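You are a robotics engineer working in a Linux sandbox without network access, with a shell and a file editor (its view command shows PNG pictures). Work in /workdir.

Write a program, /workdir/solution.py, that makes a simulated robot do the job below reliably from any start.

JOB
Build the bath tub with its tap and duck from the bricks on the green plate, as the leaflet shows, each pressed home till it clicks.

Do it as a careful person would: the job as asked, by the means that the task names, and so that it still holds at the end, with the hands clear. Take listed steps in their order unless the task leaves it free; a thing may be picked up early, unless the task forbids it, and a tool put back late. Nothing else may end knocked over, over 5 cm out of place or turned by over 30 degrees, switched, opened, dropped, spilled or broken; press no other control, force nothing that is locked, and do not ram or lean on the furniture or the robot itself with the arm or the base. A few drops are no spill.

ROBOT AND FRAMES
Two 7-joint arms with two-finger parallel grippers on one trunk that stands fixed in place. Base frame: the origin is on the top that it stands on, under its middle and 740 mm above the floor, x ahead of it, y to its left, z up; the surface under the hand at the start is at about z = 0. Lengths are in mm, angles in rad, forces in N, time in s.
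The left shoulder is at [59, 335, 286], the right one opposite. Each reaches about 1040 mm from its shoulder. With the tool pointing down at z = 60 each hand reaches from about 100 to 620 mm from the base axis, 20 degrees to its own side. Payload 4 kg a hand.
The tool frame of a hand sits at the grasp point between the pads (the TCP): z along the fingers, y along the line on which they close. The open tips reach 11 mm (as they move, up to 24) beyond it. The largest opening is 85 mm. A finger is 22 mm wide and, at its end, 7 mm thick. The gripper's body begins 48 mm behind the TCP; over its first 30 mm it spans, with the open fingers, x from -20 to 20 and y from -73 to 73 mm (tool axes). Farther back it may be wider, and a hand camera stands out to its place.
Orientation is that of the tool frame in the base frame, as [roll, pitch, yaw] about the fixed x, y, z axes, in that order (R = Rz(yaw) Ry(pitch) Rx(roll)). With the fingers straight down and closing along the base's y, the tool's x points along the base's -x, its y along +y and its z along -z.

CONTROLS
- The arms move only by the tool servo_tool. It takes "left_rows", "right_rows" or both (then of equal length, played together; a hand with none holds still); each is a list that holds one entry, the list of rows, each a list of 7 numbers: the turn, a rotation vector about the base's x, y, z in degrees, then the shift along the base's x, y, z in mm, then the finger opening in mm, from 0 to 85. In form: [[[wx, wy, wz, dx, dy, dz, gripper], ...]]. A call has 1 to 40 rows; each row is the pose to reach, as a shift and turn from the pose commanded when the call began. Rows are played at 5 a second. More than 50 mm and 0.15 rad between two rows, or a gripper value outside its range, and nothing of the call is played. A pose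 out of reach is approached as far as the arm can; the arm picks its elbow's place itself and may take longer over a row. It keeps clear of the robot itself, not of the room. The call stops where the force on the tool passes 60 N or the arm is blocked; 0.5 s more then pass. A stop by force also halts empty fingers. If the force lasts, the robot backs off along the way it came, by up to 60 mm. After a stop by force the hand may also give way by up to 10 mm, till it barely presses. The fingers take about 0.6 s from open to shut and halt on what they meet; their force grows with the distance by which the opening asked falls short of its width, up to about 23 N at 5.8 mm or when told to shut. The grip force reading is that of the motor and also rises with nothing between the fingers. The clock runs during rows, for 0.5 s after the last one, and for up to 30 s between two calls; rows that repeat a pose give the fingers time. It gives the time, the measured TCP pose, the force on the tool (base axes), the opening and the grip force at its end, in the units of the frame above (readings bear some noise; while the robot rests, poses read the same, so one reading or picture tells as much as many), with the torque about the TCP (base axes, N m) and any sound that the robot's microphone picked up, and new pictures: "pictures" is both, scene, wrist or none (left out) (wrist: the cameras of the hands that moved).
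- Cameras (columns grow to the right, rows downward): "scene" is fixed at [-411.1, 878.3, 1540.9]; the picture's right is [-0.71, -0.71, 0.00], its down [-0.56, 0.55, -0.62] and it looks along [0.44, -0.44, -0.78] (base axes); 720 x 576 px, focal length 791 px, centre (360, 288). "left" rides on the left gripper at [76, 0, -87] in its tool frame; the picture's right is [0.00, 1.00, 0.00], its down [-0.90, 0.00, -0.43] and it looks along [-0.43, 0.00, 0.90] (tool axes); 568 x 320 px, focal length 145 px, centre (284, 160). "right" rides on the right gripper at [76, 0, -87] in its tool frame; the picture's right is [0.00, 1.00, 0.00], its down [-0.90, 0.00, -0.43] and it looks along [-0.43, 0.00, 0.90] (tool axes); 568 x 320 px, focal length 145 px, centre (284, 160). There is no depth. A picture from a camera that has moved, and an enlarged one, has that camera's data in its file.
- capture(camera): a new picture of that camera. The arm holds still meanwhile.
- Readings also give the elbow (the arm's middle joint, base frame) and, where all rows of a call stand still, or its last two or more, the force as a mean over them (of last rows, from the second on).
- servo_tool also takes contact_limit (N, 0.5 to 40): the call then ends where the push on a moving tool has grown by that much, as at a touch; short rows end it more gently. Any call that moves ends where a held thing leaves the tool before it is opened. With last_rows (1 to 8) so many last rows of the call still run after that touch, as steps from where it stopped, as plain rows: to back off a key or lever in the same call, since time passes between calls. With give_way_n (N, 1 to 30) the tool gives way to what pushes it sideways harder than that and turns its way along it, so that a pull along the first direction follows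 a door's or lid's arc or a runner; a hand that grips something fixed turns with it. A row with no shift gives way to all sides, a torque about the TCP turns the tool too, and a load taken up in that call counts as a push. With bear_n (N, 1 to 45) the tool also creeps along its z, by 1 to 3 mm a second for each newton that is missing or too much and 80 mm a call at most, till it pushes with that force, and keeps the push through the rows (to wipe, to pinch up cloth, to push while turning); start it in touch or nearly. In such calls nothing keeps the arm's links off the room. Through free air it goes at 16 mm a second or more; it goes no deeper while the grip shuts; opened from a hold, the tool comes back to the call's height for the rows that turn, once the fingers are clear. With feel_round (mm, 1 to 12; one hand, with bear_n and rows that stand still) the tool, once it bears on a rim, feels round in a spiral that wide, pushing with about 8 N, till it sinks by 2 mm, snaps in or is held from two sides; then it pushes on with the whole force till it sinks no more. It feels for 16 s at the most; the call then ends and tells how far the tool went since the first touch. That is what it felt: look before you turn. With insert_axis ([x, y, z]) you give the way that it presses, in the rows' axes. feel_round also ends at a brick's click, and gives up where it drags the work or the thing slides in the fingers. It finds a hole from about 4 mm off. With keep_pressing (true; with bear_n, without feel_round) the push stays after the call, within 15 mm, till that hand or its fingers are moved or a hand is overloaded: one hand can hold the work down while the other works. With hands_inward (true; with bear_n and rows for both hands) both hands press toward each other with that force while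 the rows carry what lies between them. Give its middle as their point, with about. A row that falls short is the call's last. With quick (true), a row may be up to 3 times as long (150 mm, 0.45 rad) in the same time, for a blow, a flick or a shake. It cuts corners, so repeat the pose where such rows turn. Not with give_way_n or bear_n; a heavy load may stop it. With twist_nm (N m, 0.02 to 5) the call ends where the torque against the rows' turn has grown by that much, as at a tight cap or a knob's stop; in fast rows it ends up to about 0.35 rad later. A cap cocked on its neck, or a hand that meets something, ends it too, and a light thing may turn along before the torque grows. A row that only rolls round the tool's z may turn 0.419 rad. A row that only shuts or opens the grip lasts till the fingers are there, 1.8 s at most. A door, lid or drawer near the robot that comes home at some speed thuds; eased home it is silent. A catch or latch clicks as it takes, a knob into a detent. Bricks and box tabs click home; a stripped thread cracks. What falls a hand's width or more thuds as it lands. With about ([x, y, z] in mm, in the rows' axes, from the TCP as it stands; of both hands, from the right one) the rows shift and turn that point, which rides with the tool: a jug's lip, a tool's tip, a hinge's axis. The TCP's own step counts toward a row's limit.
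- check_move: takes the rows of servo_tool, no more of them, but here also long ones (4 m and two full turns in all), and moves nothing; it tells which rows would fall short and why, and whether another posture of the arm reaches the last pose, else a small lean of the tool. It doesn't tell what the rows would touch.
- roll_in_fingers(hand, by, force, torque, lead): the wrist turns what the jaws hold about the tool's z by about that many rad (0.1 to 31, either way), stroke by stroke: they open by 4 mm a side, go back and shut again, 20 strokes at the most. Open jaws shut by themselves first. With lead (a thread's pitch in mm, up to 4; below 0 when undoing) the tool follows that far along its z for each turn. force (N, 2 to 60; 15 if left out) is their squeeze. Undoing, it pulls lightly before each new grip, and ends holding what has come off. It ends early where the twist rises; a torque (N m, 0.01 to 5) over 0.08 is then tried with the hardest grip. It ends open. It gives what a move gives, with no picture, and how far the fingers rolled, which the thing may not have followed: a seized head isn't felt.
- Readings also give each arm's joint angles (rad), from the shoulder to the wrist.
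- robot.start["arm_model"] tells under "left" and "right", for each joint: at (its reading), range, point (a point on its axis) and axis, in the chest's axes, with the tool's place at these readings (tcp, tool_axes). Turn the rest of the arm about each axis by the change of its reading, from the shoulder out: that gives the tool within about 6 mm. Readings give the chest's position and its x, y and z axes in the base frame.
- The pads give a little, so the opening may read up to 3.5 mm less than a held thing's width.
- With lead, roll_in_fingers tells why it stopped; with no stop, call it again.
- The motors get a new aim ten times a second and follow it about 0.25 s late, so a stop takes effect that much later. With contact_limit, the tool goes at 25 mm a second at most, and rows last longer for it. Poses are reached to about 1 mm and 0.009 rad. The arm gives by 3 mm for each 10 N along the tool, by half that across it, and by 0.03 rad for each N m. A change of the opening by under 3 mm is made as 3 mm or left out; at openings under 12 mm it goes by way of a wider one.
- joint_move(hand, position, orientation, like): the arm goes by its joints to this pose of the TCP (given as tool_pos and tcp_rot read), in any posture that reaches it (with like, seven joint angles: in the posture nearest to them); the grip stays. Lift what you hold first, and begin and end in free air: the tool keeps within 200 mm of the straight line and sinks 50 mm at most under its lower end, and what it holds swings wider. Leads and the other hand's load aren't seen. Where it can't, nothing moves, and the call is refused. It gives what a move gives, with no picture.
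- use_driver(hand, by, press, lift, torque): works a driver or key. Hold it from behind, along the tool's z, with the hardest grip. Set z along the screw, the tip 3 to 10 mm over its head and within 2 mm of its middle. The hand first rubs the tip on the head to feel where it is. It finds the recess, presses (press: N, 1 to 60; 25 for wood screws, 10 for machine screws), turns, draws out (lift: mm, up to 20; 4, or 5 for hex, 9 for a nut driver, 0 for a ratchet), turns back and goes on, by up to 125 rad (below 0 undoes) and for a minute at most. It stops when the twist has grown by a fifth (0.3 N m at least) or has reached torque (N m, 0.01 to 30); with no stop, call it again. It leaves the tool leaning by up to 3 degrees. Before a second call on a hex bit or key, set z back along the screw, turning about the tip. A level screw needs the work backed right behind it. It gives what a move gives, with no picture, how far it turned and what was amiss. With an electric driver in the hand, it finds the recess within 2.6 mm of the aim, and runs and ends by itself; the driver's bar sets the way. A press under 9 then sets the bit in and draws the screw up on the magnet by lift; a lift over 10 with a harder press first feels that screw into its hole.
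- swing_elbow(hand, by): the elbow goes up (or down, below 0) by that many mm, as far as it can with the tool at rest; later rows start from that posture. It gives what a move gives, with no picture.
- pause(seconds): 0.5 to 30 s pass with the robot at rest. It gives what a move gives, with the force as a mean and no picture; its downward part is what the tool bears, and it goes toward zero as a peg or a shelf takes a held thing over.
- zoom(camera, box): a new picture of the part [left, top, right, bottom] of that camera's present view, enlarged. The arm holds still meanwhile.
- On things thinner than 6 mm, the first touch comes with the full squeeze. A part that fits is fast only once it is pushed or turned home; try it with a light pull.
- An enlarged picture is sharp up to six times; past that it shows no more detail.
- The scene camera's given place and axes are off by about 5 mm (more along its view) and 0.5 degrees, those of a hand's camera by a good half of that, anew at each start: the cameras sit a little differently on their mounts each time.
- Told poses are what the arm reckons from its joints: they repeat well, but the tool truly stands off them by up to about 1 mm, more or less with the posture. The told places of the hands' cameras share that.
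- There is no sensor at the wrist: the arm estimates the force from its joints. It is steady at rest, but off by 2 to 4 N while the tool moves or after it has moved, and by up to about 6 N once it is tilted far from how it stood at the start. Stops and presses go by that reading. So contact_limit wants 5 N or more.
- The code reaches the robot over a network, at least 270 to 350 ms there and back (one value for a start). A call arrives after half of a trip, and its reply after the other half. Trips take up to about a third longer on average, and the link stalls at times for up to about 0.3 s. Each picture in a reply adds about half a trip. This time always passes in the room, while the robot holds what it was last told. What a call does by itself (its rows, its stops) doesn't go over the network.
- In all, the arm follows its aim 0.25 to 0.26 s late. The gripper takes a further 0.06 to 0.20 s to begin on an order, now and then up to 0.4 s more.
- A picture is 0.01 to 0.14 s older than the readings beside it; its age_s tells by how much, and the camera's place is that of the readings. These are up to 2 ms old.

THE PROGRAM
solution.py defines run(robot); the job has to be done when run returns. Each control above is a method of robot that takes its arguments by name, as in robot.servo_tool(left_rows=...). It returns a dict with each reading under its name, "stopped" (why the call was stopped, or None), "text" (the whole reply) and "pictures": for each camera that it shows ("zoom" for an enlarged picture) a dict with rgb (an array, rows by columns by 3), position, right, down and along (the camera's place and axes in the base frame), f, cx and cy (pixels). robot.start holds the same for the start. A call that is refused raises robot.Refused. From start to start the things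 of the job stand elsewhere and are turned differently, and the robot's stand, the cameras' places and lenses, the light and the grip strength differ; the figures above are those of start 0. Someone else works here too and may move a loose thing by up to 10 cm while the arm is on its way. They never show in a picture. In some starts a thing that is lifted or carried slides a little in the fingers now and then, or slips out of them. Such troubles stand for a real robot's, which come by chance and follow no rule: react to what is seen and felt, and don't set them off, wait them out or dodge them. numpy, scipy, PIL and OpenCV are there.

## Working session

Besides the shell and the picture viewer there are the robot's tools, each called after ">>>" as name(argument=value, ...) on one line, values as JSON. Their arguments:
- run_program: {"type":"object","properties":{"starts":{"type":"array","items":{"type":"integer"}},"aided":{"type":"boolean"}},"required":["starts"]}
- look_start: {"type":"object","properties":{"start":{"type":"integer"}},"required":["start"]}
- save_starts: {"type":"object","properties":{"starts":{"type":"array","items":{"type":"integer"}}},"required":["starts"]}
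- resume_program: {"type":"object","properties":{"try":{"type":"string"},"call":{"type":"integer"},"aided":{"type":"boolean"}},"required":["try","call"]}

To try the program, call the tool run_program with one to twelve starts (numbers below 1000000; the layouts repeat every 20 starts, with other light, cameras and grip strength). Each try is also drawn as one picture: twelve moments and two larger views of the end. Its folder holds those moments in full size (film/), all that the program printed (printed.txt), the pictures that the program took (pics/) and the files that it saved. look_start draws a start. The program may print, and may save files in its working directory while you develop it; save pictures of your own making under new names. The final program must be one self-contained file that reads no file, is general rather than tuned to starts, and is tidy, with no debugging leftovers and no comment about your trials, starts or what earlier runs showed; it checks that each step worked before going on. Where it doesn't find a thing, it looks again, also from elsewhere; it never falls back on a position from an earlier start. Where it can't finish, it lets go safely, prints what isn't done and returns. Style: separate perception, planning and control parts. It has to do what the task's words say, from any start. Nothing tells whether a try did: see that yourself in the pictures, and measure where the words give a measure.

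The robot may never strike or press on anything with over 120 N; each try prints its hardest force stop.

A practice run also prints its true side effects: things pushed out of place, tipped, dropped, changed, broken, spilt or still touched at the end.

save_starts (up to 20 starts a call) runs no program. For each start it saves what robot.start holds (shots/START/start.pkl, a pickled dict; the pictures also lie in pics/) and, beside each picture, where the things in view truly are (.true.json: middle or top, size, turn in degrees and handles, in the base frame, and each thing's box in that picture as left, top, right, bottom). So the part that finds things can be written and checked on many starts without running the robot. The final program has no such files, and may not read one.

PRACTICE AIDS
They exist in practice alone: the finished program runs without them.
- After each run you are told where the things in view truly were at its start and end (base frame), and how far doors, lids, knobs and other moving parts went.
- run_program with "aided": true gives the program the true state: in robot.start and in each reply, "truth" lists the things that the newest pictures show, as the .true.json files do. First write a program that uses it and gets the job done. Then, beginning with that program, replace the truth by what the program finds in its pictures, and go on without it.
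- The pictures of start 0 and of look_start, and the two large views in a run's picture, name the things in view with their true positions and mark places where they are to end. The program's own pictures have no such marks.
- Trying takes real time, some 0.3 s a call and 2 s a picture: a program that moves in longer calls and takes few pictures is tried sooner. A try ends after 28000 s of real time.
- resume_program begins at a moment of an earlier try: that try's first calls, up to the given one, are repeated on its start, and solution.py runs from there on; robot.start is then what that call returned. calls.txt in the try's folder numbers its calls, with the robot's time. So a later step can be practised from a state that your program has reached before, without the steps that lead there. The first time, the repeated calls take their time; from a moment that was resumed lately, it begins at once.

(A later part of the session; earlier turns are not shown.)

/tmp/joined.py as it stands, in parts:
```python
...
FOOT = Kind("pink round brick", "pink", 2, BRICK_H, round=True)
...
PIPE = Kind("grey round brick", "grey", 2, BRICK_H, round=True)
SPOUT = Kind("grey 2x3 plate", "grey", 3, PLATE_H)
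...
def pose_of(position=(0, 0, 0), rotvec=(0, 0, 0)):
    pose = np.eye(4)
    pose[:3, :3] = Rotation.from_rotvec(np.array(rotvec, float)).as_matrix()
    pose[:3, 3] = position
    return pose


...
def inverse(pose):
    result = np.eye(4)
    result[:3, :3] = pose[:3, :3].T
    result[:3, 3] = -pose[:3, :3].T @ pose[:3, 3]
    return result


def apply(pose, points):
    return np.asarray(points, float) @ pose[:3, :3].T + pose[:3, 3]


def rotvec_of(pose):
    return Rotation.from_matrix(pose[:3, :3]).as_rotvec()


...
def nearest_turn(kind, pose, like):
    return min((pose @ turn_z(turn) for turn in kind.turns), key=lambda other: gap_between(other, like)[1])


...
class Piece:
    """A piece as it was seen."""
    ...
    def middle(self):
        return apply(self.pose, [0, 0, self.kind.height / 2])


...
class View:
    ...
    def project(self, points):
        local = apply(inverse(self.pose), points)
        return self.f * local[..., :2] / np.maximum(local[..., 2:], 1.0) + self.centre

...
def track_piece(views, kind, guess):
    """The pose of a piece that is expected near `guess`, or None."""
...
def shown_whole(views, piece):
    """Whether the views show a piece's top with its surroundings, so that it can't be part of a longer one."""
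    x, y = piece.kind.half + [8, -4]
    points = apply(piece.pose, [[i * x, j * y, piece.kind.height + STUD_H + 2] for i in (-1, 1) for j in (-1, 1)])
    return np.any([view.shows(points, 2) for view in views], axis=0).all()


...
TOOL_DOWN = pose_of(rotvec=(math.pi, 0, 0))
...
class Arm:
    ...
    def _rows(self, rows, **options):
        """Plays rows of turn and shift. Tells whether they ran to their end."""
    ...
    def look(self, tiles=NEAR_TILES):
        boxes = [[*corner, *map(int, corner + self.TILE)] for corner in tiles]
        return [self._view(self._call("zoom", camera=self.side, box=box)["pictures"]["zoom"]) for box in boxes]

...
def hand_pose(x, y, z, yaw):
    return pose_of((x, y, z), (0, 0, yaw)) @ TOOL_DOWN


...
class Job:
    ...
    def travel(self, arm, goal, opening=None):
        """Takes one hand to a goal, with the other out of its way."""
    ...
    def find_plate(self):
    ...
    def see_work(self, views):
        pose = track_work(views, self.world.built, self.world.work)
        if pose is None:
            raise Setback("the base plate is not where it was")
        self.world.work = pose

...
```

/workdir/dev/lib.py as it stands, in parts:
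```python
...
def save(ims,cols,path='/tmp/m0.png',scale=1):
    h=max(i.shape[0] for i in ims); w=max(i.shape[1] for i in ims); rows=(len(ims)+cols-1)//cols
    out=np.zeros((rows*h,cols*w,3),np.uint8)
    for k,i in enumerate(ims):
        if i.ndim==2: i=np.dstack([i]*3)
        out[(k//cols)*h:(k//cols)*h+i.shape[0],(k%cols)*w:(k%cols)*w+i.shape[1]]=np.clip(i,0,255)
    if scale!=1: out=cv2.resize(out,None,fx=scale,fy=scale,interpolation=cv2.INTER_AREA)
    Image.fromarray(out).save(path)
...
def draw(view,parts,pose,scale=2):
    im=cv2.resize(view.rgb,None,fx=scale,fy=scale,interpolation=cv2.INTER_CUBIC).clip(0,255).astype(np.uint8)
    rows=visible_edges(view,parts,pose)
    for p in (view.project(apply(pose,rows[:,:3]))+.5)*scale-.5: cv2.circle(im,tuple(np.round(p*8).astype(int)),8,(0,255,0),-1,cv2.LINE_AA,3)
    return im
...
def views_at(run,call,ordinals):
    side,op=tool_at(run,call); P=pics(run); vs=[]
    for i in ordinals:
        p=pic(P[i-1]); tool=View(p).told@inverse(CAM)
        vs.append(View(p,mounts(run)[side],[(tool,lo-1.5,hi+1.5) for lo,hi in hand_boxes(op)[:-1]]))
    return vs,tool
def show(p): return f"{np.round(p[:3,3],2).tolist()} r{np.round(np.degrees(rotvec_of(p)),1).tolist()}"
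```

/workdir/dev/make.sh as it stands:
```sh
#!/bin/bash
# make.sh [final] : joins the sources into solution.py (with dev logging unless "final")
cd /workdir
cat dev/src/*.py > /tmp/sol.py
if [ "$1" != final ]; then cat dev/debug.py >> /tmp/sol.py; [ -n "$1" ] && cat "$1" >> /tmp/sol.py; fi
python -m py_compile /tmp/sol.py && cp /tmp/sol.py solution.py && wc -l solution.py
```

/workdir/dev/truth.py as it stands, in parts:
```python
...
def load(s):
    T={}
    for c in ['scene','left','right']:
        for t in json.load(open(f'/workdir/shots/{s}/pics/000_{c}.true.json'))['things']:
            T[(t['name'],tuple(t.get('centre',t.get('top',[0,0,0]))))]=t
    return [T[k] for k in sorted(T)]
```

```bash
cd /workdir && awk '/===== 8 /{f=1} /===== 9 /{f=0} f' runs/014_start113/log.txt | grep -E "sight|press|F\[.* [0-9]{2}\.[0-9]\]|click|plan|secure" | cut -c1-170 | head -120
```

```text
[334 525s p136] plan left grey round brick at [229.1, -76.5, 6.0] yaw169.8 t0.0 s0.64 direct=True open46 tool [229.1, -76.5, 37.2] yaw-100.2 t0.0
[337 529s p138] plan left grey round brick at [230.3, -76.6, 5.3] yaw169.3 t0.0 s0.80 direct=True open46 tool [230.3, -76.6, 36.6] yaw-100.7 t0.0
[344 541s p140]   sight: piece in target [-0.42, 0.38, 30.7] r[1.07, 1.2, -0.11] tips in piece [0.4  0.86 8.35]
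[348 546s p142]   sight: piece in target [-0.11, -0.05, 5.91] r[0.17, 0.25, -0.21] tips in piece [0.54 0.28 8.26]
[348 546s p142] press 24.0
[349 550s p142]   . l 6r [0.0, 0.0, -6.0] -> [359.1, 79.8, 106.9] yaw-92.3 t1.5 F[-1.4  1.9 14.3] o31.7 g39.2   
[350 551s p142]   . l 4r [0.0, 0.0, -3.1] -> [359.1, 79.7, 106.1] yaw-92.3 t1.4 F[-1.2  1.8 17.2] o31.7 g38.6   
[353 553s p144]   sight: piece in target [-0.65, 0.26, 4.15] r[-0.37, -4.03, 0.24] tips in piece [0.64 0.3  8.4 ]
[356 556s p146]   sight: piece in target [-0.68, 0.23, 7.99] r[-0.36, -4.05, 0.23] tips in piece [0.5  0.81 8.68]
[359 558s p148]   sight: piece in target [0.43, -0.37, 6.35] r[-0.2, -0.06, -0.24] tips in piece [0.41 0.6  8.37]
[362 561s p150]   sight: piece in target [-0.98, 0.57, 5.83] r[0.22, 0.19, 0.25] tips in piece [0.61 0.74 8.56]
[365 564s p152]   sight: piece in target [0.41, -0.32, 5.38] r[-0.19, -0.13, -0.16] tips in piece [0.6  0.62 8.51]
[368 566s p154]   sight: piece in target [0.59, -0.24, 6.46] r[-0.21, -0.16, -0.18] tips in piece [0.5  0.95 8.36]
[371 569s p156]   sight: piece in target [-1.08, -0.15, 5.55] r[0.08, 0.28, 0.4] tips in piece [0.18 0.26 8.23]
[374 572s p158]   sight: piece in target [0.33, 0.53, 5.79] r[0.48, -0.1, -0.18] tips in piece [0.49 0.74 8.37]
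[377 574s p160]   sight: piece in target [-0.23, -0.18, 5.99] r[-0.2, -0.14, -0.18] tips in piece [0.5  0.73 8.39]
[377 574s p160] press 24.0
[378 578s p160]   . l 6r [0.0, 0.0, -6.0] -> [358.7, 77.5, 107.0] yaw-92.9 t2.8 F[-0.6  1.7 12.3] o31.7 g38.6   
[379 579s p160]   . l 4r [0.0, 0.0, -3.2] -> [358.7, 78.1, 106.1] yaw-92.8 t2.9 F[-2.   2.4 16.6] o31.7 g38.7   
[382 581s p162]   sight: piece in target [0.01, -0.17, 4.21] r[-0.8, -4.21, 0.04] tips in piece [0.23 0.59 8.53]
[385 583s p164]   sight: piece in target [-0.16, -0.46, 8.48] r[-0.78, -4.19, 0.03] tips in piece [0.41 0.94 8.72]
[388 586s p166]   sight: piece in target [1.67, -0.06, 5.58] r[0.11, -0.45, 0.17] tips in piece [-0.    0.73  8.36]
[391 589s p168]   sight: piece in target [-0.32, 0.03, 6.19] r[0.05, 0.24, 0.27] tips in piece [0.81 0.86 8.31]
[394 592s p170]   sight: piece in target [0.98, -0.27, 6.3] r[-0.23, -0.06, -0.28] tips in piece [0.36 0.8  8.3 ]
[397 594s p172]   sight: piece in target [-0.15, 0.38, 5.48] r[0.12, 0.25, 0.24] tips in piece [0.64 0.9  8.17]
[400 597s p174]   sight: piece in target [0.7, -0.01, 6.03] r[-0.24, -0.07, -0.31] tips in piece [0.7  0.81 8.18]
[400 597s p174] press 24.0
[401 600s p174]   . l 6r [0.0, 0.0, -6.0] -> [358.9, 74.6, 107.0] yaw-93.2 t7.0 F[-2.2  1.3 13.4] o31.7 g38.9   
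[402 602s p174]   . l 4r [0.0, 0.0, -3.2] -> [359.0, 74.9, 105.9] yaw-93.1 t7.1 F[-2.4  3.6 19.7] o31.7 g38.5   
[405 604s p176]   sight: piece in target [1.65, -0.41, 4.5] r[-0.4, -3.83, -0.28] tips in piece [0.47 0.69 8.34]
[408 606s p178]   sight: piece in target [1.24, -0.7, 8.33] r[-0.41, -3.82, -0.27] tips in piece [0.53 0.54 8.49]
[411 609s p180]   sight: piece in target [-0.92, 0.5, 5.88] r[0.49, 0.05, 0.26] tips in piece [0.38 0.71 8.34]
[414 612s p182]   sight: piece in target [-1.08, -0.06, 6.27] r[-0.31, -0.03, 0.25] tips in piece [0.4  0.66 8.11]
[417 614s p184]   sight: piece in target [-0.07, -0.13, 5.67] r[-0.32, -0.04, -0.31] tips in piece [0.13 0.63 8.14]
[420 617s p186]   sight: piece in target [-0.5, 0.18, 5.55] r[0.49, -0.09, 0.21] tips in piece [0.06 0.55 8.36]
[420 617s p186] press 24.0
[421 620s p186]   . l 6r [0.0, 0.0, -6.0] -> [358.7, 74.2, 106.2] yaw-92.7 t10.8 F[-2.1  2.3 12.9] o31.7 g38.8   
[422 622s p186]   . l 4r [0.0, 0.0, -2.9] -> [358.8, 74.8, 105.4] yaw-92.6 t10.8 F[-2.7  1.7 17.2] o31.7 g38.8   
[425 624s p188]   sight: piece in target [-0.29, 0.43, 4.31] r[0.13, -4.37, 0.32] tips in piece [0.1  0.72 8.19]
[428 626s p190]   sight: piece in target [-0.34, 0.43, 8.15] r[0.11, -4.36, 0.33] tips in piece [0.38 0.94 8.51]
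[436 644s p192] plan left grey round brick at [350.6, 159.8, 5.4] yaw28.2 t0.0 s1.00 direct=True open46 tool [350.6, 159.8, 36.6] yaw28.2 t0.0
[439 647s p194] plan left grey round brick at [351.5, 160.3, 5.7] yaw-61.6 t0.0 s0.82 direct=True open46 tool [351.5, 160.3, 36.9] yaw28.4 t0.0
[446 662s p196]   sight: piece in target [0.27, -0.93, 29.32] r[0.17, -0.17, 0.15] tips in piece [0.32 0.46 8.68]
[450 667s p198]   sight: piece in target [0.26, -0.13, 6.4] r[0.15, -0.17, 0.15] tips in piece [0.22 0.94 8.78]
[453 670s p200]   sight: piece in target [0.72, -0.08, 5.79] r[0.15, -0.15, 0.21] tips in piece [-0.11  0.36  8.13]
[456 672s p202]   sight: piece in target [-0.58, 0.34, 5.84] r[-0.15, 0.17, -0.35] tips in piece [-0.15  0.63  7.98]
[459 675s p204]   sight: piece in target [-0.25, -0.67, 5.48] r[-0.55, -0.1, 0.16] tips in piece [0.12 0.37 8.4 ]
[462 678s p206]   sight: piece in target [0.49, 0.17, 6.27] r[0.12, -0.05, 0.15] tips in piece [0.06 0.57 8.45]
[465 680s p208]   sight: piece in target [-0.19, 0.4, 6.01] r[0.22, -0.02, -0.33] tips in piece [-0.14  0.78  8.53]
[465 680s p208] press 24.0
[466 684s p208]   . l 6r [0.0, 0.0, -6.0] -> [359.5, 78.4, 107.0] yaw-92.4 t0.5 F[-1.4  2.3 13.5] o31.7 g38.9   
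[467 686s p208]   . l 4r [0.0, 0.0, -3.2] -> [359.4, 79.1, 106.0] yaw-92.3 t0.5 F[-2.3  2.8 17.5] o31.7 g38.6   
[470 687s p210]   sight: piece in target [0.02, 0.54, 4.44] r[-0.17, -3.71, -0.17] tips in piece [-0.42  0.57  8.22]
[473 690s p212]   sight: piece in target [-0.26, 0.22, 8.14] r[-0.17, -3.82, -0.13] tips in piece [0.36 1.   8.57]
[476 693s p214]   sight: piece in target [-0.02, -0.34, 5.51] r[0.03, 0.31, 0.34] tips in piece [0.14 0.84 8.05]
[479 695s p216]   sight: piece in target [0.05, -0.2, 6.36] r[0.02, 0.32, -0.18] tips in piece [-0.1   0.71  8.3 ]
[479 695s p216] press 24.0
[480 699s p216]   . l 6r [0.0, 0.0, -6.0] -> [358.8, 76.6, 107.1] yaw-92.5 t3.2 F[ 0.4  2.  11.6] o31.7 g38.2   
[481 700s p216]   . l 4r [0.0, 0.0, -3.1] -> [359.1, 77.0, 106.2] yaw-92.5 t3.3 F[-0.8  2.4 16.2] o31.7 g38.7   
[484 702s p218]   sight: piece in target [0.25, 0.14, 4.37] r[-0.16, -3.85, -0.49] tips in piece [-0.04  0.83  8.67]
[487 704s p220]   sight: piece in target [0.24, 0.27, 8.15] r[-0.04, -3.85, -0.54] tips in piece [0.03 0.84 8.59]
[490 707s p222]   sight: piece in target [1.16, -0.48, 6.4] r[-0.31, -0.21, 0.25] tips in piece [0.15 0.59 8.52]
[493 710s p224]   sight: piece in target [0.32, 0.09, 5.74] r[0.15, 0.17, 0.12] tips in piece [0.07 0.48 8.55]
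[493 710s p224] press 24.0
[494 713s p224]   . l 6r [0.0, 0.0, -6.0] -> [359.0, 74.5, 106.4] yaw-91.9 t7.1 F[ 1.1  2.  12.9] o31.7 g38.5   
[495 715s p224]   . l 4r [0.0, 0.0, -3.0] -> [359.3, 74.8, 105.9] yaw-91.9 t7.4 F[-1.4  3.3 19.2] o31.7 g38.5   
[498 716s p226]   sight: piece in target [0.7, 0.36, 4.44] r[0.16, -4.03, -0.05] tips in piece [0.04 0.96 8.35]
[501 719s p228]   sight: piece in target [0.44, 0.13, 8.21] r[0.18, -4.11, -0.02] tips in piece [0.39 1.04 8.68]
[504 722s p230]   sight: piece in target [-0.11, -0.21, 5.81] r[0.1, 0.19, 0.04] tips in piece [-0.58  0.92  8.14]
[507 724s p232]   sight: piece in target [-0.93, -0.01, 6.25] r[0.13, 0.19, 0.02] tips in piece [-0.26  0.74  8.32]
[507 724s p232] press 24.0
[508 728s p232]   . l 6r [0.0, 0.0, -6.0] -> [359.1, 73.8, 106.6] yaw-91.9 t11.4 F[-0.3  0.2 11.3] o31.7 g39.1   
[509 729s p232]   . l 4r [0.0, 0.0, -3.3] -> [359.4, 74.3, 105.2] yaw-91.8 t11.6 F[-1.7  2.2 16.5] o31.7 g38.7   
[511 732s p232]   . l 3r [0.0, 0.0, -2.0] -> [359.6, 74.3, 105.1] yaw-91.7 t11.6 F[-3.2  3.3 25.7] o31.7 g38.4   
[514 734s p234]   sight: piece in target [-1.14, -0.07, 1.6] r[0.17, -6.02, -0.03] tips in piece [-0.21  0.73  8.23]
[516 738s p234] secure; clicks 0
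[520 744s p236] press 40.0
[522 748s p236]   . l 6r [0.0, 0.0, -6.0] -> [358.6, 75.6, 117.4] yaw-92.6 t0.1 F[-1.  -1.6 12.7] o0.0 g29.4   
[523 750s p236]   . l 6r [0.0, 0.0, -6.0] -> [358.9, 75.5, 117.1] yaw-92.6 t0.4 F[-3.   0.5 26.4] o0.0 g29.3  click 
```

```bash
cd /workdir && cat > /tmp/x1.py <<'E'

def run(robot):
    job = Job(robot); arm = job.arms[0]
    job.travel(arm, hand_pose(350, 60, 120, -1.5))
    rng = np.random.default_rng(0)
    def mean_pose():
        return arm.pose
    for name, lift, tilt, small_rot in (("A bounce", 3, (0,0,0), 0.25), ("B bounce+roll1.2", 3, (1.2,0,0), 0.25), ("C no rot", 3, (0,0,0), 0.0), ("D bounce+roll0.8", 3, (0.8,0,0), 0.25), ("E yaw1.2", 3, (0,0,1.2), 0.25), ("F roll1.2 lift2", 2, (1.2,0,0), 0.25)):
        cum = np.zeros(6); diffs = []; p0 = arm.pose
        for k in range(14):
            want = np.array([*rng.uniform(-small_rot, small_rot, 3), *rng.uniform(-0.5, 0.5, 3)])
            step = want - cum; cum = want
            up = step + [*tilt, 0, 0, lift]
            arm._rows([up, step, step])
            d = np.array([*np.degrees(rotvec_of(arm.pose @ inverse(p0))), *(arm.pose[:3, 3] - p0[:3, 3])]) - cum
            diffs.append(d)
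        diffs = np.array(diffs)[1:]
        print(name, "sd", diffs.std(axis=0).round(2), "mean", diffs.mean(axis=0).round(2))
E
dev/make.sh /tmp/x1.py
```

```text
1690 solution.py
```

>>> run_program(starts=[0], aided=true)

```text
start 0: the program ran to its end; ended at 135 s after 87 calls; force stops 0; side effects: none; picture: runs/015_start0/film.png
truly, at the start (base frame, mm): green base plate middle [343.0, 77.0, 11.0], turned 111.0 degrees; pink round brick middle [352.0, 457.0, 12.0], turned -102.0 degrees; pink round brick middle [281.0, -112.0, 18.0], turned 137.0 degrees; white two-by-eight brick middle [415.0, -252.0, 18.0], turned 127.0 degrees; white two-by-four brick middle [319.0, 245.0, 18.0], turned 92.0 degrees; white two-by-two brick middle [429.0, 218.0, 18.0], turned 70.0 degrees; white two-by-four brick middle [318.0, -328.0, 18.0], turned -5.0 degrees; light blue two-by-four building plate middle [318.0, -186.0, 11.0], turned 91.0 degrees; light blue two-by-four building plate middle [484.0, 364.0, 11.0], turned -73.0 degrees; grey round brick middle [186.0, 173.0, 12.0], turned 88.0 degrees; grey round brick middle [262.0, -246.0, 18.0], turned 30.0 degrees; grey two-by-three building plate middle [236.0, 314.0, 11.0], turned 92.0 degrees; yellow two-by-three brick middle [409.0, 322.0, 18.0], turned 128.0 degrees; orange two-by-three building plate middle [202.0, -199.0, 8.0], turned 112.0 degrees; yellow two-by-two brick middle [185.0, 239.0, 12.0], turned 12.0 degrees; brick tub leaflet middle [626.0, 305.0, 133.0], turned -91.0 degrees
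truly, at the end (base frame, mm): green base plate middle [343.0, 77.0, 11.0], turned 111.0 degrees; pink round brick middle [352.0, 457.0, 12.0], turned -102.0 degrees; pink round brick middle [281.0, -112.0, 18.0], turned 137.0 degrees; white two-by-eight brick middle [415.0, -252.0, 18.0], turned 127.0 degrees; white two-by-four brick middle [319.0, 245.0, 18.0], turned 92.0 degrees; white two-by-two brick middle [429.0, 218.0, 18.0], turned 70.0 degrees; white two-by-four brick middle [318.0, -328.0, 18.0], turned -5.0 degrees; light blue two-by-four building plate middle [318.0, -186.0, 11.0], turned 91.0 degrees; light blue two-by-four building plate middle [484.0, 364.0, 11.0], turned -73.0 degrees; grey round brick middle [262.0, -246.0, 18.0], turned 30.0 degrees; grey two-by-three building plate middle [236.0, 314.0, 11.0], turned 92.0 degrees; yellow two-by-three brick middle [409.0, 322.0, 18.0], turned 128.0 degrees; orange two-by-three building plate middle [202.0, -199.0, 8.0], turned 112.0 degrees; play board middle [360.0, 0.0, 3.0], turned -90.0 degrees; brick tub leaflet middle [626.0, 305.0, 133.0], turned -91.0 degrees; purple t-shirt middle [626.0, -272.0, 31.0], its own corners (two of the hem, then the upper outer ends) [[594.0, -283.0, 9.0], [620.0, -290.0, 1.0], [684.0, -358.0, 1.0], [599.0, -172.0, 2.0]], the middle of its top edge [670.0, -255.0, 2.0], 21% lying open
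A bounce sd [0.17 0.12 0.14 0.3  0.26 0.28] mean [ 0.15 -0.04  0.02 -0.52 -0.13  0.15]
B bounce+roll1.2 sd [0.11 0.1  0.12 0.21 0.22 0.19] mean [ 0.33  0.03 -0.01 -0.19 -0.11  0.04]
C no rot sd [0.   0.   0.   0.24 0.3  0.22] mean [ 0.11  0.01 -0.    0.37 -0.12 -0.47]
D bounce+roll0.8 sd [0.16 0.11 0.11 0.24 0.27 0.23] mean [-0.08 -0.04 -0.16 -0.45  0.34  0.32]
E yaw1.2 sd [0.15 0.11 0.13 0.27 0.15 0.23] mean [ 0.12  0.09  0.09  0.36 -0.16 -0.39]
F roll1.2 lift2 sd [0.12 0.11 0.1  0.29 0.34 0.23] mean [ 0.04 -0.04 -0.14 -0.06  0.14  0.68]
```

```bash
cd /workdir && cat > /tmp/x1.py <<'E'

def run(robot):
    job = Job(robot); arm = job.arms[0]; w = job.world
    job.find_plate()
    job.travel(arm, hand_pose(*w.work[:2, 3], 62, -1.5), 85.0)
    rng = np.random.default_rng(0)
    v = arm.look(); job.see_work(v)
    cam = inverse(arm.pose) @ v[0].told; plate = w.work
    def true_pose():
        v = arm.look(); job.see_work(v)
        return plate @ inverse(w.work) @ v[0].pose @ inverse(cam) @ pose_of((0, 0, 30))
    for name, lift, tilt, small_rot, hold in (("A bounce", 3, (0,0,0), 0.25, 1), ("B bounce+roll1.2", 3, (1.2,0,0), 0.25, 1), ("C no rot", 3, (0,0,0), 0.0, 1),
                                        ("G roll1.2 slow", 3, (1.2,0,0), 0.25, 2), ("H all axes", 3, (1.0,1.0,1.0), 0.25, 2), ("Z none", 3, (0,0,0), -1, 1)):
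        cum = np.zeros(6); diffs = []; p0 = true_pose(); told = []; t0 = arm.pose
        for k in range(11):
            want = np.array([*rng.uniform(-1, 1, 3) * small_rot, *rng.uniform(-0.5, 0.5, 3)]) * (small_rot >= 0)
            step = want - cum; cum = want
            up = step + [*tilt, 0, 0, lift]
            arm._rows([up] * hold + [step, step])
            p = true_pose()
            exp = cum[3:] + np.cross(np.radians(cum[:3]), p0[:3, 2] * 30)
            diffs.append([*(np.degrees(rotvec_of(p @ inverse(p0))) - cum[:3]), *(p[:3, 3] - p0[:3, 3] - exp)])
        diffs = np.array(diffs)[1:]
        print(name, "sd", diffs.std(axis=0).round(2), "mean", diffs.mean(axis=0).round(2))
E
dev/make.sh /tmp/x1.py
```

```text
1696 solution.py
```

>>> run_program(starts=[0], aided=true)

```text
start 0: the program ran to its end; ended at 208 s after 224 calls; force stops 0; side effects: none; picture: runs/016_start0/film.png
truly, at the start (base frame, mm): green base plate middle [343.0, 77.0, 11.0], turned 111.0 degrees; pink round brick middle [352.0, 457.0, 12.0], turned -102.0 degrees; pink round brick middle [281.0, -112.0, 18.0], turned 137.0 degrees; white two-by-eight brick middle [415.0, -252.0, 18.0], turned 127.0 degrees; white two-by-four brick middle [319.0, 245.0, 18.0], turned 92.0 degrees; white two-by-two brick middle [429.0, 218.0, 18.0], turned 70.0 degrees; white two-by-four brick middle [318.0, -328.0, 18.0], turned -5.0 degrees; light blue two-by-four building plate middle [318.0, -186.0, 11.0], turned 91.0 degrees; light blue two-by-four building plate middle [484.0, 364.0, 11.0], turned -73.0 degrees; grey round brick middle [186.0, 173.0, 12.0], turned 88.0 degrees; grey round brick middle [262.0, -246.0, 18.0], turned 30.0 degrees;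 grey two-by-three building plate middle [236.0, 314.0, 11.0], turned 92.0 degrees; yellow two-by-three brick middle [409.0, 322.0, 18.0], turned 128.0 degrees; orange two-by-three building plate middle [202.0, -199.0, 8.0], turned 112.0 degrees; yellow two-by-two brick middle [185.0, 239.0, 12.0], turned 12.0 degrees; brick tub leaflet middle [626.0, 305.0, 133.0], turned -91.0 degrees
truly, at the end (base frame, mm): green base plate middle [343.0, 77.0, 11.0], turned 111.0 degrees; pink round brick middle [352.0, 457.0, 12.0], turned -102.0 degrees; pink round brick middle [281.0, -112.0, 18.0], turned 137.0 degrees; white two-by-eight brick middle [415.0, -252.0, 18.0], turned 127.0 degrees; white two-by-four brick middle [319.0, 245.0, 18.0], turned 92.0 degrees; white two-by-two brick middle [429.0, 218.0, 18.0], turned 70.0 degrees; white two-by-four brick middle [318.0, -328.0, 18.0], turned -5.0 degrees; light blue two-by-four building plate middle [318.0, -186.0, 11.0], turned 91.0 degrees; light blue two-by-four building plate middle [484.0, 364.0, 11.0], turned -73.0 degrees; grey round brick middle [262.0, -246.0, 18.0], turned 30.0 degrees; grey two-by-three building plate middle [236.0, 314.0, 11.0], turned 92.0 degrees; yellow two-by-three brick middle [409.0, 322.0, 18.0], turned 128.0 degrees; orange two-by-three building plate middle [202.0, -199.0, 8.0], turned 112.0 degrees; play board middle [360.0, 0.0, 3.0], turned -90.0 degrees; brick tub leaflet middle [626.0, 305.0, 133.0], turned -91.0 degrees
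A bounce sd [0.12 0.12 0.15 0.34 0.2  0.26] mean [ 0.05  0.06 -0.11 -0.2  -0.12 -0.06]
B bounce+roll1.2 sd [0.11 0.1  0.13 0.13 0.24 0.16] mean [ 0.15 -0.09  0.14  0.33  0.01 -0.12]
C no rot sd [0.02 0.02 0.01 0.19 0.16 0.2 ] mean [-0.03  0.02  0.01 -0.23  0.21 -0.18]
G roll1.2 slow sd [0.13 0.16 0.14 0.25 0.27 0.26] mean [ 0.14  0.08  0.18  0.   -0.08  0.11]
H all axes sd [0.1  0.15 0.08 0.29 0.24 0.2 ] mean [-0.14  0.33 -0.06 -0.38 -0.05  0.29]
Z none sd [0.02 0.02 0.01 0.16 0.18 0.2 ] mean [ 0.01 -0.45  0.05  0.93  0.21  0.16]
```

```bash
cd /workdir
cat > /tmp/t1.py <<'E'
exec(open('/workdir/dev/lib.py').read())
ims=[]
for run,call,n,kind,true in (('104',59,34,FOOT,(216,-176,15)),('114',81,42,FOOT,(219,-101,15)),('103',343,154,SPOUT,(203,270,9)),('108',355,144,PIPE,(297,-361,16))):
    run='014_start'+run
    vs,tool=views_at(run,call,(n-1,n))
    l=[l for l in open(f'/workdir/runs/{run}/log.txt') if '] plan ' in l and int(l[1:].split()[0])<call][-1]
    m=re.search(r'at (\[.*?\]) yaw(\S+)',l); 
    g=tool@TOOL_DOWN; g[:3,3]=eval(m.group(1)); g=nearest_turn(kind,g,pose_of((0,0,0),(0,0,math.radians(float(m.group(2))))))
    _f=fit_edges
    def fit_edges(v,p,pose,*a):
        r=_f(v,p,pose,*a); 
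        if r.score>0.33: print('  ',show(inverse(g)@pose),'->',show(inverse(g)@r.pose),f'{r.studs:.2f} {r.outline:.2f} {r.samples}')
        return r
    r=track_piece(vs,kind,g); print(run, None if r is None else (Piece(kind,r).middle.round(1),true,shown_whole(vs,Piece(kind,r))))
    fit_edges=_f
    if r is not None:
        c=vs[1].project(apply(g,[0,0,kind.height+3])).astype(int)
        ims.append(draw(vs[1],[(kind,np.eye(4))],r,3)[max(0,c[1]-75)*3:(c[1]+75)*3,(c[0]-75)*3:(c[0]+75)*3])
save(ims,2)
E
python /tmp/t1.py
```

```text
   [0.0, 0.0, 0.0] r[0.0, 0.0, 0.0] -> [0.34, 2.92, -2.26] r[0.7, -0.2, -0.7] 0.66 0.81 164
   [0.34, 2.92, -2.26] r[0.7, -0.2, -0.7] -> [0.25, 2.82, -2.47] r[0.0, -0.0, -0.6] 0.63 0.84 164
014_start104 (array([ 217. , -175.4,   11.4]), (216, -176, 15), np.False_)
   [0.0, 0.0, 0.0] r[0.0, 0.0, 0.0] -> [-0.39, -0.21, -3.0] r[0.7, -0.5, 0.2] 0.60 0.82 168
   [-0.39, -0.21, -3.0] r[0.7, -0.5, 0.2] -> [-0.56, -0.29, -3.21] r[0.0, -0.0, 0.3] 0.58 0.85 168
014_start114 (array([ 218.9, -101.6,   11.8]), (219, -101, 15), np.False_)
   [0.0, 0.0, 0.0] r[0.0, 0.0, 0.0] -> [-0.16, 0.06, -1.52] r[0.4, -0.6, 0.2] 0.52 0.83 246
   [0.0, 0.0, 4.0] r[0.0, 0.0, 0.0] -> [3.4, 0.07, -4.25] r[0.4, 0.2, 0.0] 0.23 0.69 238
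   [0.0, 0.0, -4.0] r[0.0, 0.0, 0.0] -> [-0.14, 0.06, -1.54] r[0.4, -0.6, 0.2] 0.52 0.83 246
   [-4.0, 0.0, 4.0] r[0.0, 0.0, 0.0] -> [-0.14, 0.06, -1.54] r[0.4, -0.6, 0.2] 0.52 0.83 246
   [-4.0, 0.0, 8.0] r[0.0, 0.0, 0.0] -> [-0.15, 0.06, -1.53] r[0.4, -0.6, 0.2] 0.52 0.82 246
   [4.0, 0.0, 8.0] r[0.0, 0.0, 0.0] -> [10.42, -0.04, -3.27] r[-0.9, 0.3, 0.0] 0.15 0.52 238
   [4.0, 0.0, -4.0] r[0.0, 0.0, 0.0] -> [1.72, -0.27, -3.49] r[-3.5, 3.6, 0.2] 0.27 0.59 238
   [4.0, 0.0, -8.0] r[0.0, 0.0, 0.0] -> [-0.13, 0.07, -1.56] r[0.4, -0.6, 0.2] 0.52 0.83 246
   [-0.14, 0.06, -1.54] r[0.4, -0.6, 0.2] -> [-0.51, -0.01, -1.09] r[0.0, -0.0, 0.1] 0.51 0.82 246
014_start103 (array([203. , 269.7,   5.5]), (203, 270, 9), np.True_)
   [0.0, 0.0, 0.0] r[0.0, 0.0, 0.0] -> [-0.16, 0.51, -2.83] r[-0.7, 1.1, -0.6] 0.87 0.70 167
   [-0.16, 0.51, -2.83] r[-0.7, 1.1, -0.6] -> [-0.16, 0.51, -2.83] r[-0.7, 1.1, -0.6] 0.87 0.70 167
014_start108 (array([ 296.9, -359.9,   13.2]), (297, -361, 16), np.False_)
```

```bash
cd /workdir && cat runs/01[34]_*/log.txt | grep '  piece ' | grep -oE '[0-9.]+/[0-9.]+ n[0-9]+' | tr '/n' '  ' | python -c "
import sys,numpy as np
a=np.loadtxt(sys.stdin); print(len(a)); print(np.percentile(a,[0,0.2,1,5,50],axis=0).round(2))"
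cat runs/01[34]_*/log.txt | grep '  work ' | grep -oE '[0-9.]+/[0-9.]+ n[0-9]+' | tr '/n' '  ' | python -c "
import sys,numpy as np
a=np.loadtxt(sys.stdin); print(len(a)); print(np.percentile(a,[0,0.2,1,5,50],axis=0).round(2))"
cat runs/01[34]_*/log.txt | grep -oE '\[[-0-9., ]+\]$' | grep -E '(,.*){6}' | tr -d '[],' | python -c "
import sys,numpy as np
a=np.loadtxt(sys.stdin); print(len(a)); print(np.percentile(a,[0,1,5,25,50,75,95,99,100],axis=0).round(2))"
python - <<'E'
import pickle,glob
s=pickle.load(open(glob.glob('/workdir/shots/*/start.pkl')[0],'rb'))
import numpy as np
for side in ('left','right'):
    m=s['arm_model'][side]
    for k in ('at','range','point','axis','tcp','tool_axes'): print(side,k,np.round(m[k],2).tolist())
E
grep -h SETBACK runs/01[34]_*/log.txt | cut -d: -f2 | sort | uniq -c; grep -hE "stopped|fell short|short" runs/01[34]_*/log.txt | grep -oE "(stopped|row).*" | sed -E 's/[0-9]+/N/g' | cut -c1-70 | sort | uniq -c
```

```text
1004
[[4.8000e-01 7.0000e-02 1.3800e+02]
 [6.0000e-01 2.2000e-01 1.3801e+02]
 [6.3000e-01 2.9000e-01 1.4503e+02]
 [6.5000e-01 4.4000e-01 1.4800e+02]
 [7.5000e-01 7.3000e-01 2.1400e+02]]
1066
[[4.0000e-02 1.0000e-01 3.2400e+02]
 [6.8000e-01 5.5000e-01 3.3539e+02]
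 [7.1000e-01 5.9000e-01 3.4500e+02]
 [7.6000e-01 6.6000e-01 3.8350e+02]
 [8.2000e-01 8.1000e-01 7.4650e+02]]
764
[[-2.9  -1.2  -2.5   0.4  -1.1   0.2  -2.6 ]
 [-2.7  -0.94 -2.3   0.8  -0.9   0.4  -2.35]
 [-1.8  -0.5  -1.8   1.2  -0.5   0.5  -1.6 ]
 [-0.6  -0.1  -0.7   1.7  -0.1   0.8  -0.6 ]
 [ 0.3   0.4  -0.3   1.8  -0.    1.1  -0.1 ]
 [ 0.8   0.6   0.1   1.9   0.3   1.4   0.2 ]
 [ 1.3   1.    0.7   2.2   0.7   1.5   0.9 ]
 [ 1.6   1.14  1.2   2.4   0.94  1.6   1.44]
 [ 2.9   1.3   2.1   2.4   1.3   1.7   1.9 ]]
left at [0.06, 0.31, -0.55, 1.49, 0.16, 1.38, 2.53]
left range [[-3.05, 3.05], [-2.2, 2.2], [-3.05, 3.05], [0.03, 2.53], [-3.05, 3.05], [-2.04, 2.04], [-3.05, 3.05]]
left point [[60.0, 330.0, -128.3], [60.3, 335.4, 0.0], [125.6, 338.0, 200.1], [187.1, 329.0, 401.2], [351.3, 206.0, 363.7], [436.4, 146.1, 344.2], [436.4, 145.8, 176.7]]
left axis [[0.0, 0.0, -1.0], [0.06, 1.0, 0.0], [0.31, -0.02, 0.95], [0.54, 0.82, -0.16], [0.8, -0.56, -0.18], [0.57, 0.82, -0.0], [0.0, -0.0, -1.0]]
left tcp [436.5, 145.6, 34.7]
left tool_axes [[-1.0, -0.0, -0.0], [-0.0, 1.0, -0.0], [0.0, -0.0, -1.0]]
right at [-0.7, 0.65, -1.44, 1.56, 0.64, 1.5, 2.38]
right range [[-3.05, 3.05], [-2.2, 2.2], [-3.05, 3.05], [0.03, 2.53], [-3.05, 3.05], [-2.04, 2.04], [-3.05, 3.05]]
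right point [[60.0, -330.0, -128.3], [56.5, -334.1, 0.0], [149.8, -420.9, 167.6], [243.9, -498.9, 339.0], [390.6, -351.1, 328.2], [466.7, -277.8, 320.8], [466.7, -277.6, 153.4]]
right axis [[0.0, 0.0, 1.0], [0.64, 0.77, 0.0], [-0.46, 0.39, -0.8], [-0.52, 0.61, 0.6], [-0.72, -0.69, 0.07], [-0.69, 0.72, 0.0], [-0.0, -0.0, 1.0]]
right tcp [466.7, -277.5, 11.3]
right tool_axes [[-1.0, 0.0, -0.0], [0.0, 1.0, 0.0], [0.0, 0.0, -1.0]]
      5  no pink round brick is to be had
      1  the base plate is not where it was
      1  the fingers did not get down to the grey round brick
      1  the fingers did not get down to the orange 2x3 plate
      1  the fingers did not get hold of the orange 2x3 plate
      2  the fingers did not get hold of the white 2x4 brick
      8  the grey 2x3 plate is not where it was
      1  the grey 2x3 plate slipped out of the fingers
      1  the grey round brick is not where it was
      1  the left arm did not get to its goal
     17  the pink round brick is not where it was
      1  the pink round brick slipped out of the fingers
      1  the white 2x2 brick is not to be seen in the hand
      1  the white 2x4 brick slipped out of the fingers
      1  the yellow 2x3 brick is not where it was
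     17  there is no free spot for the grey 2x3 plate
     38 stopped in row N (left hand): the force on the tool changed by as much
      3 stopped in row N (left hand): the held thing left the tool; the comman
     29 stopped in row N (right hand): the force on the tool changed by as muc
```

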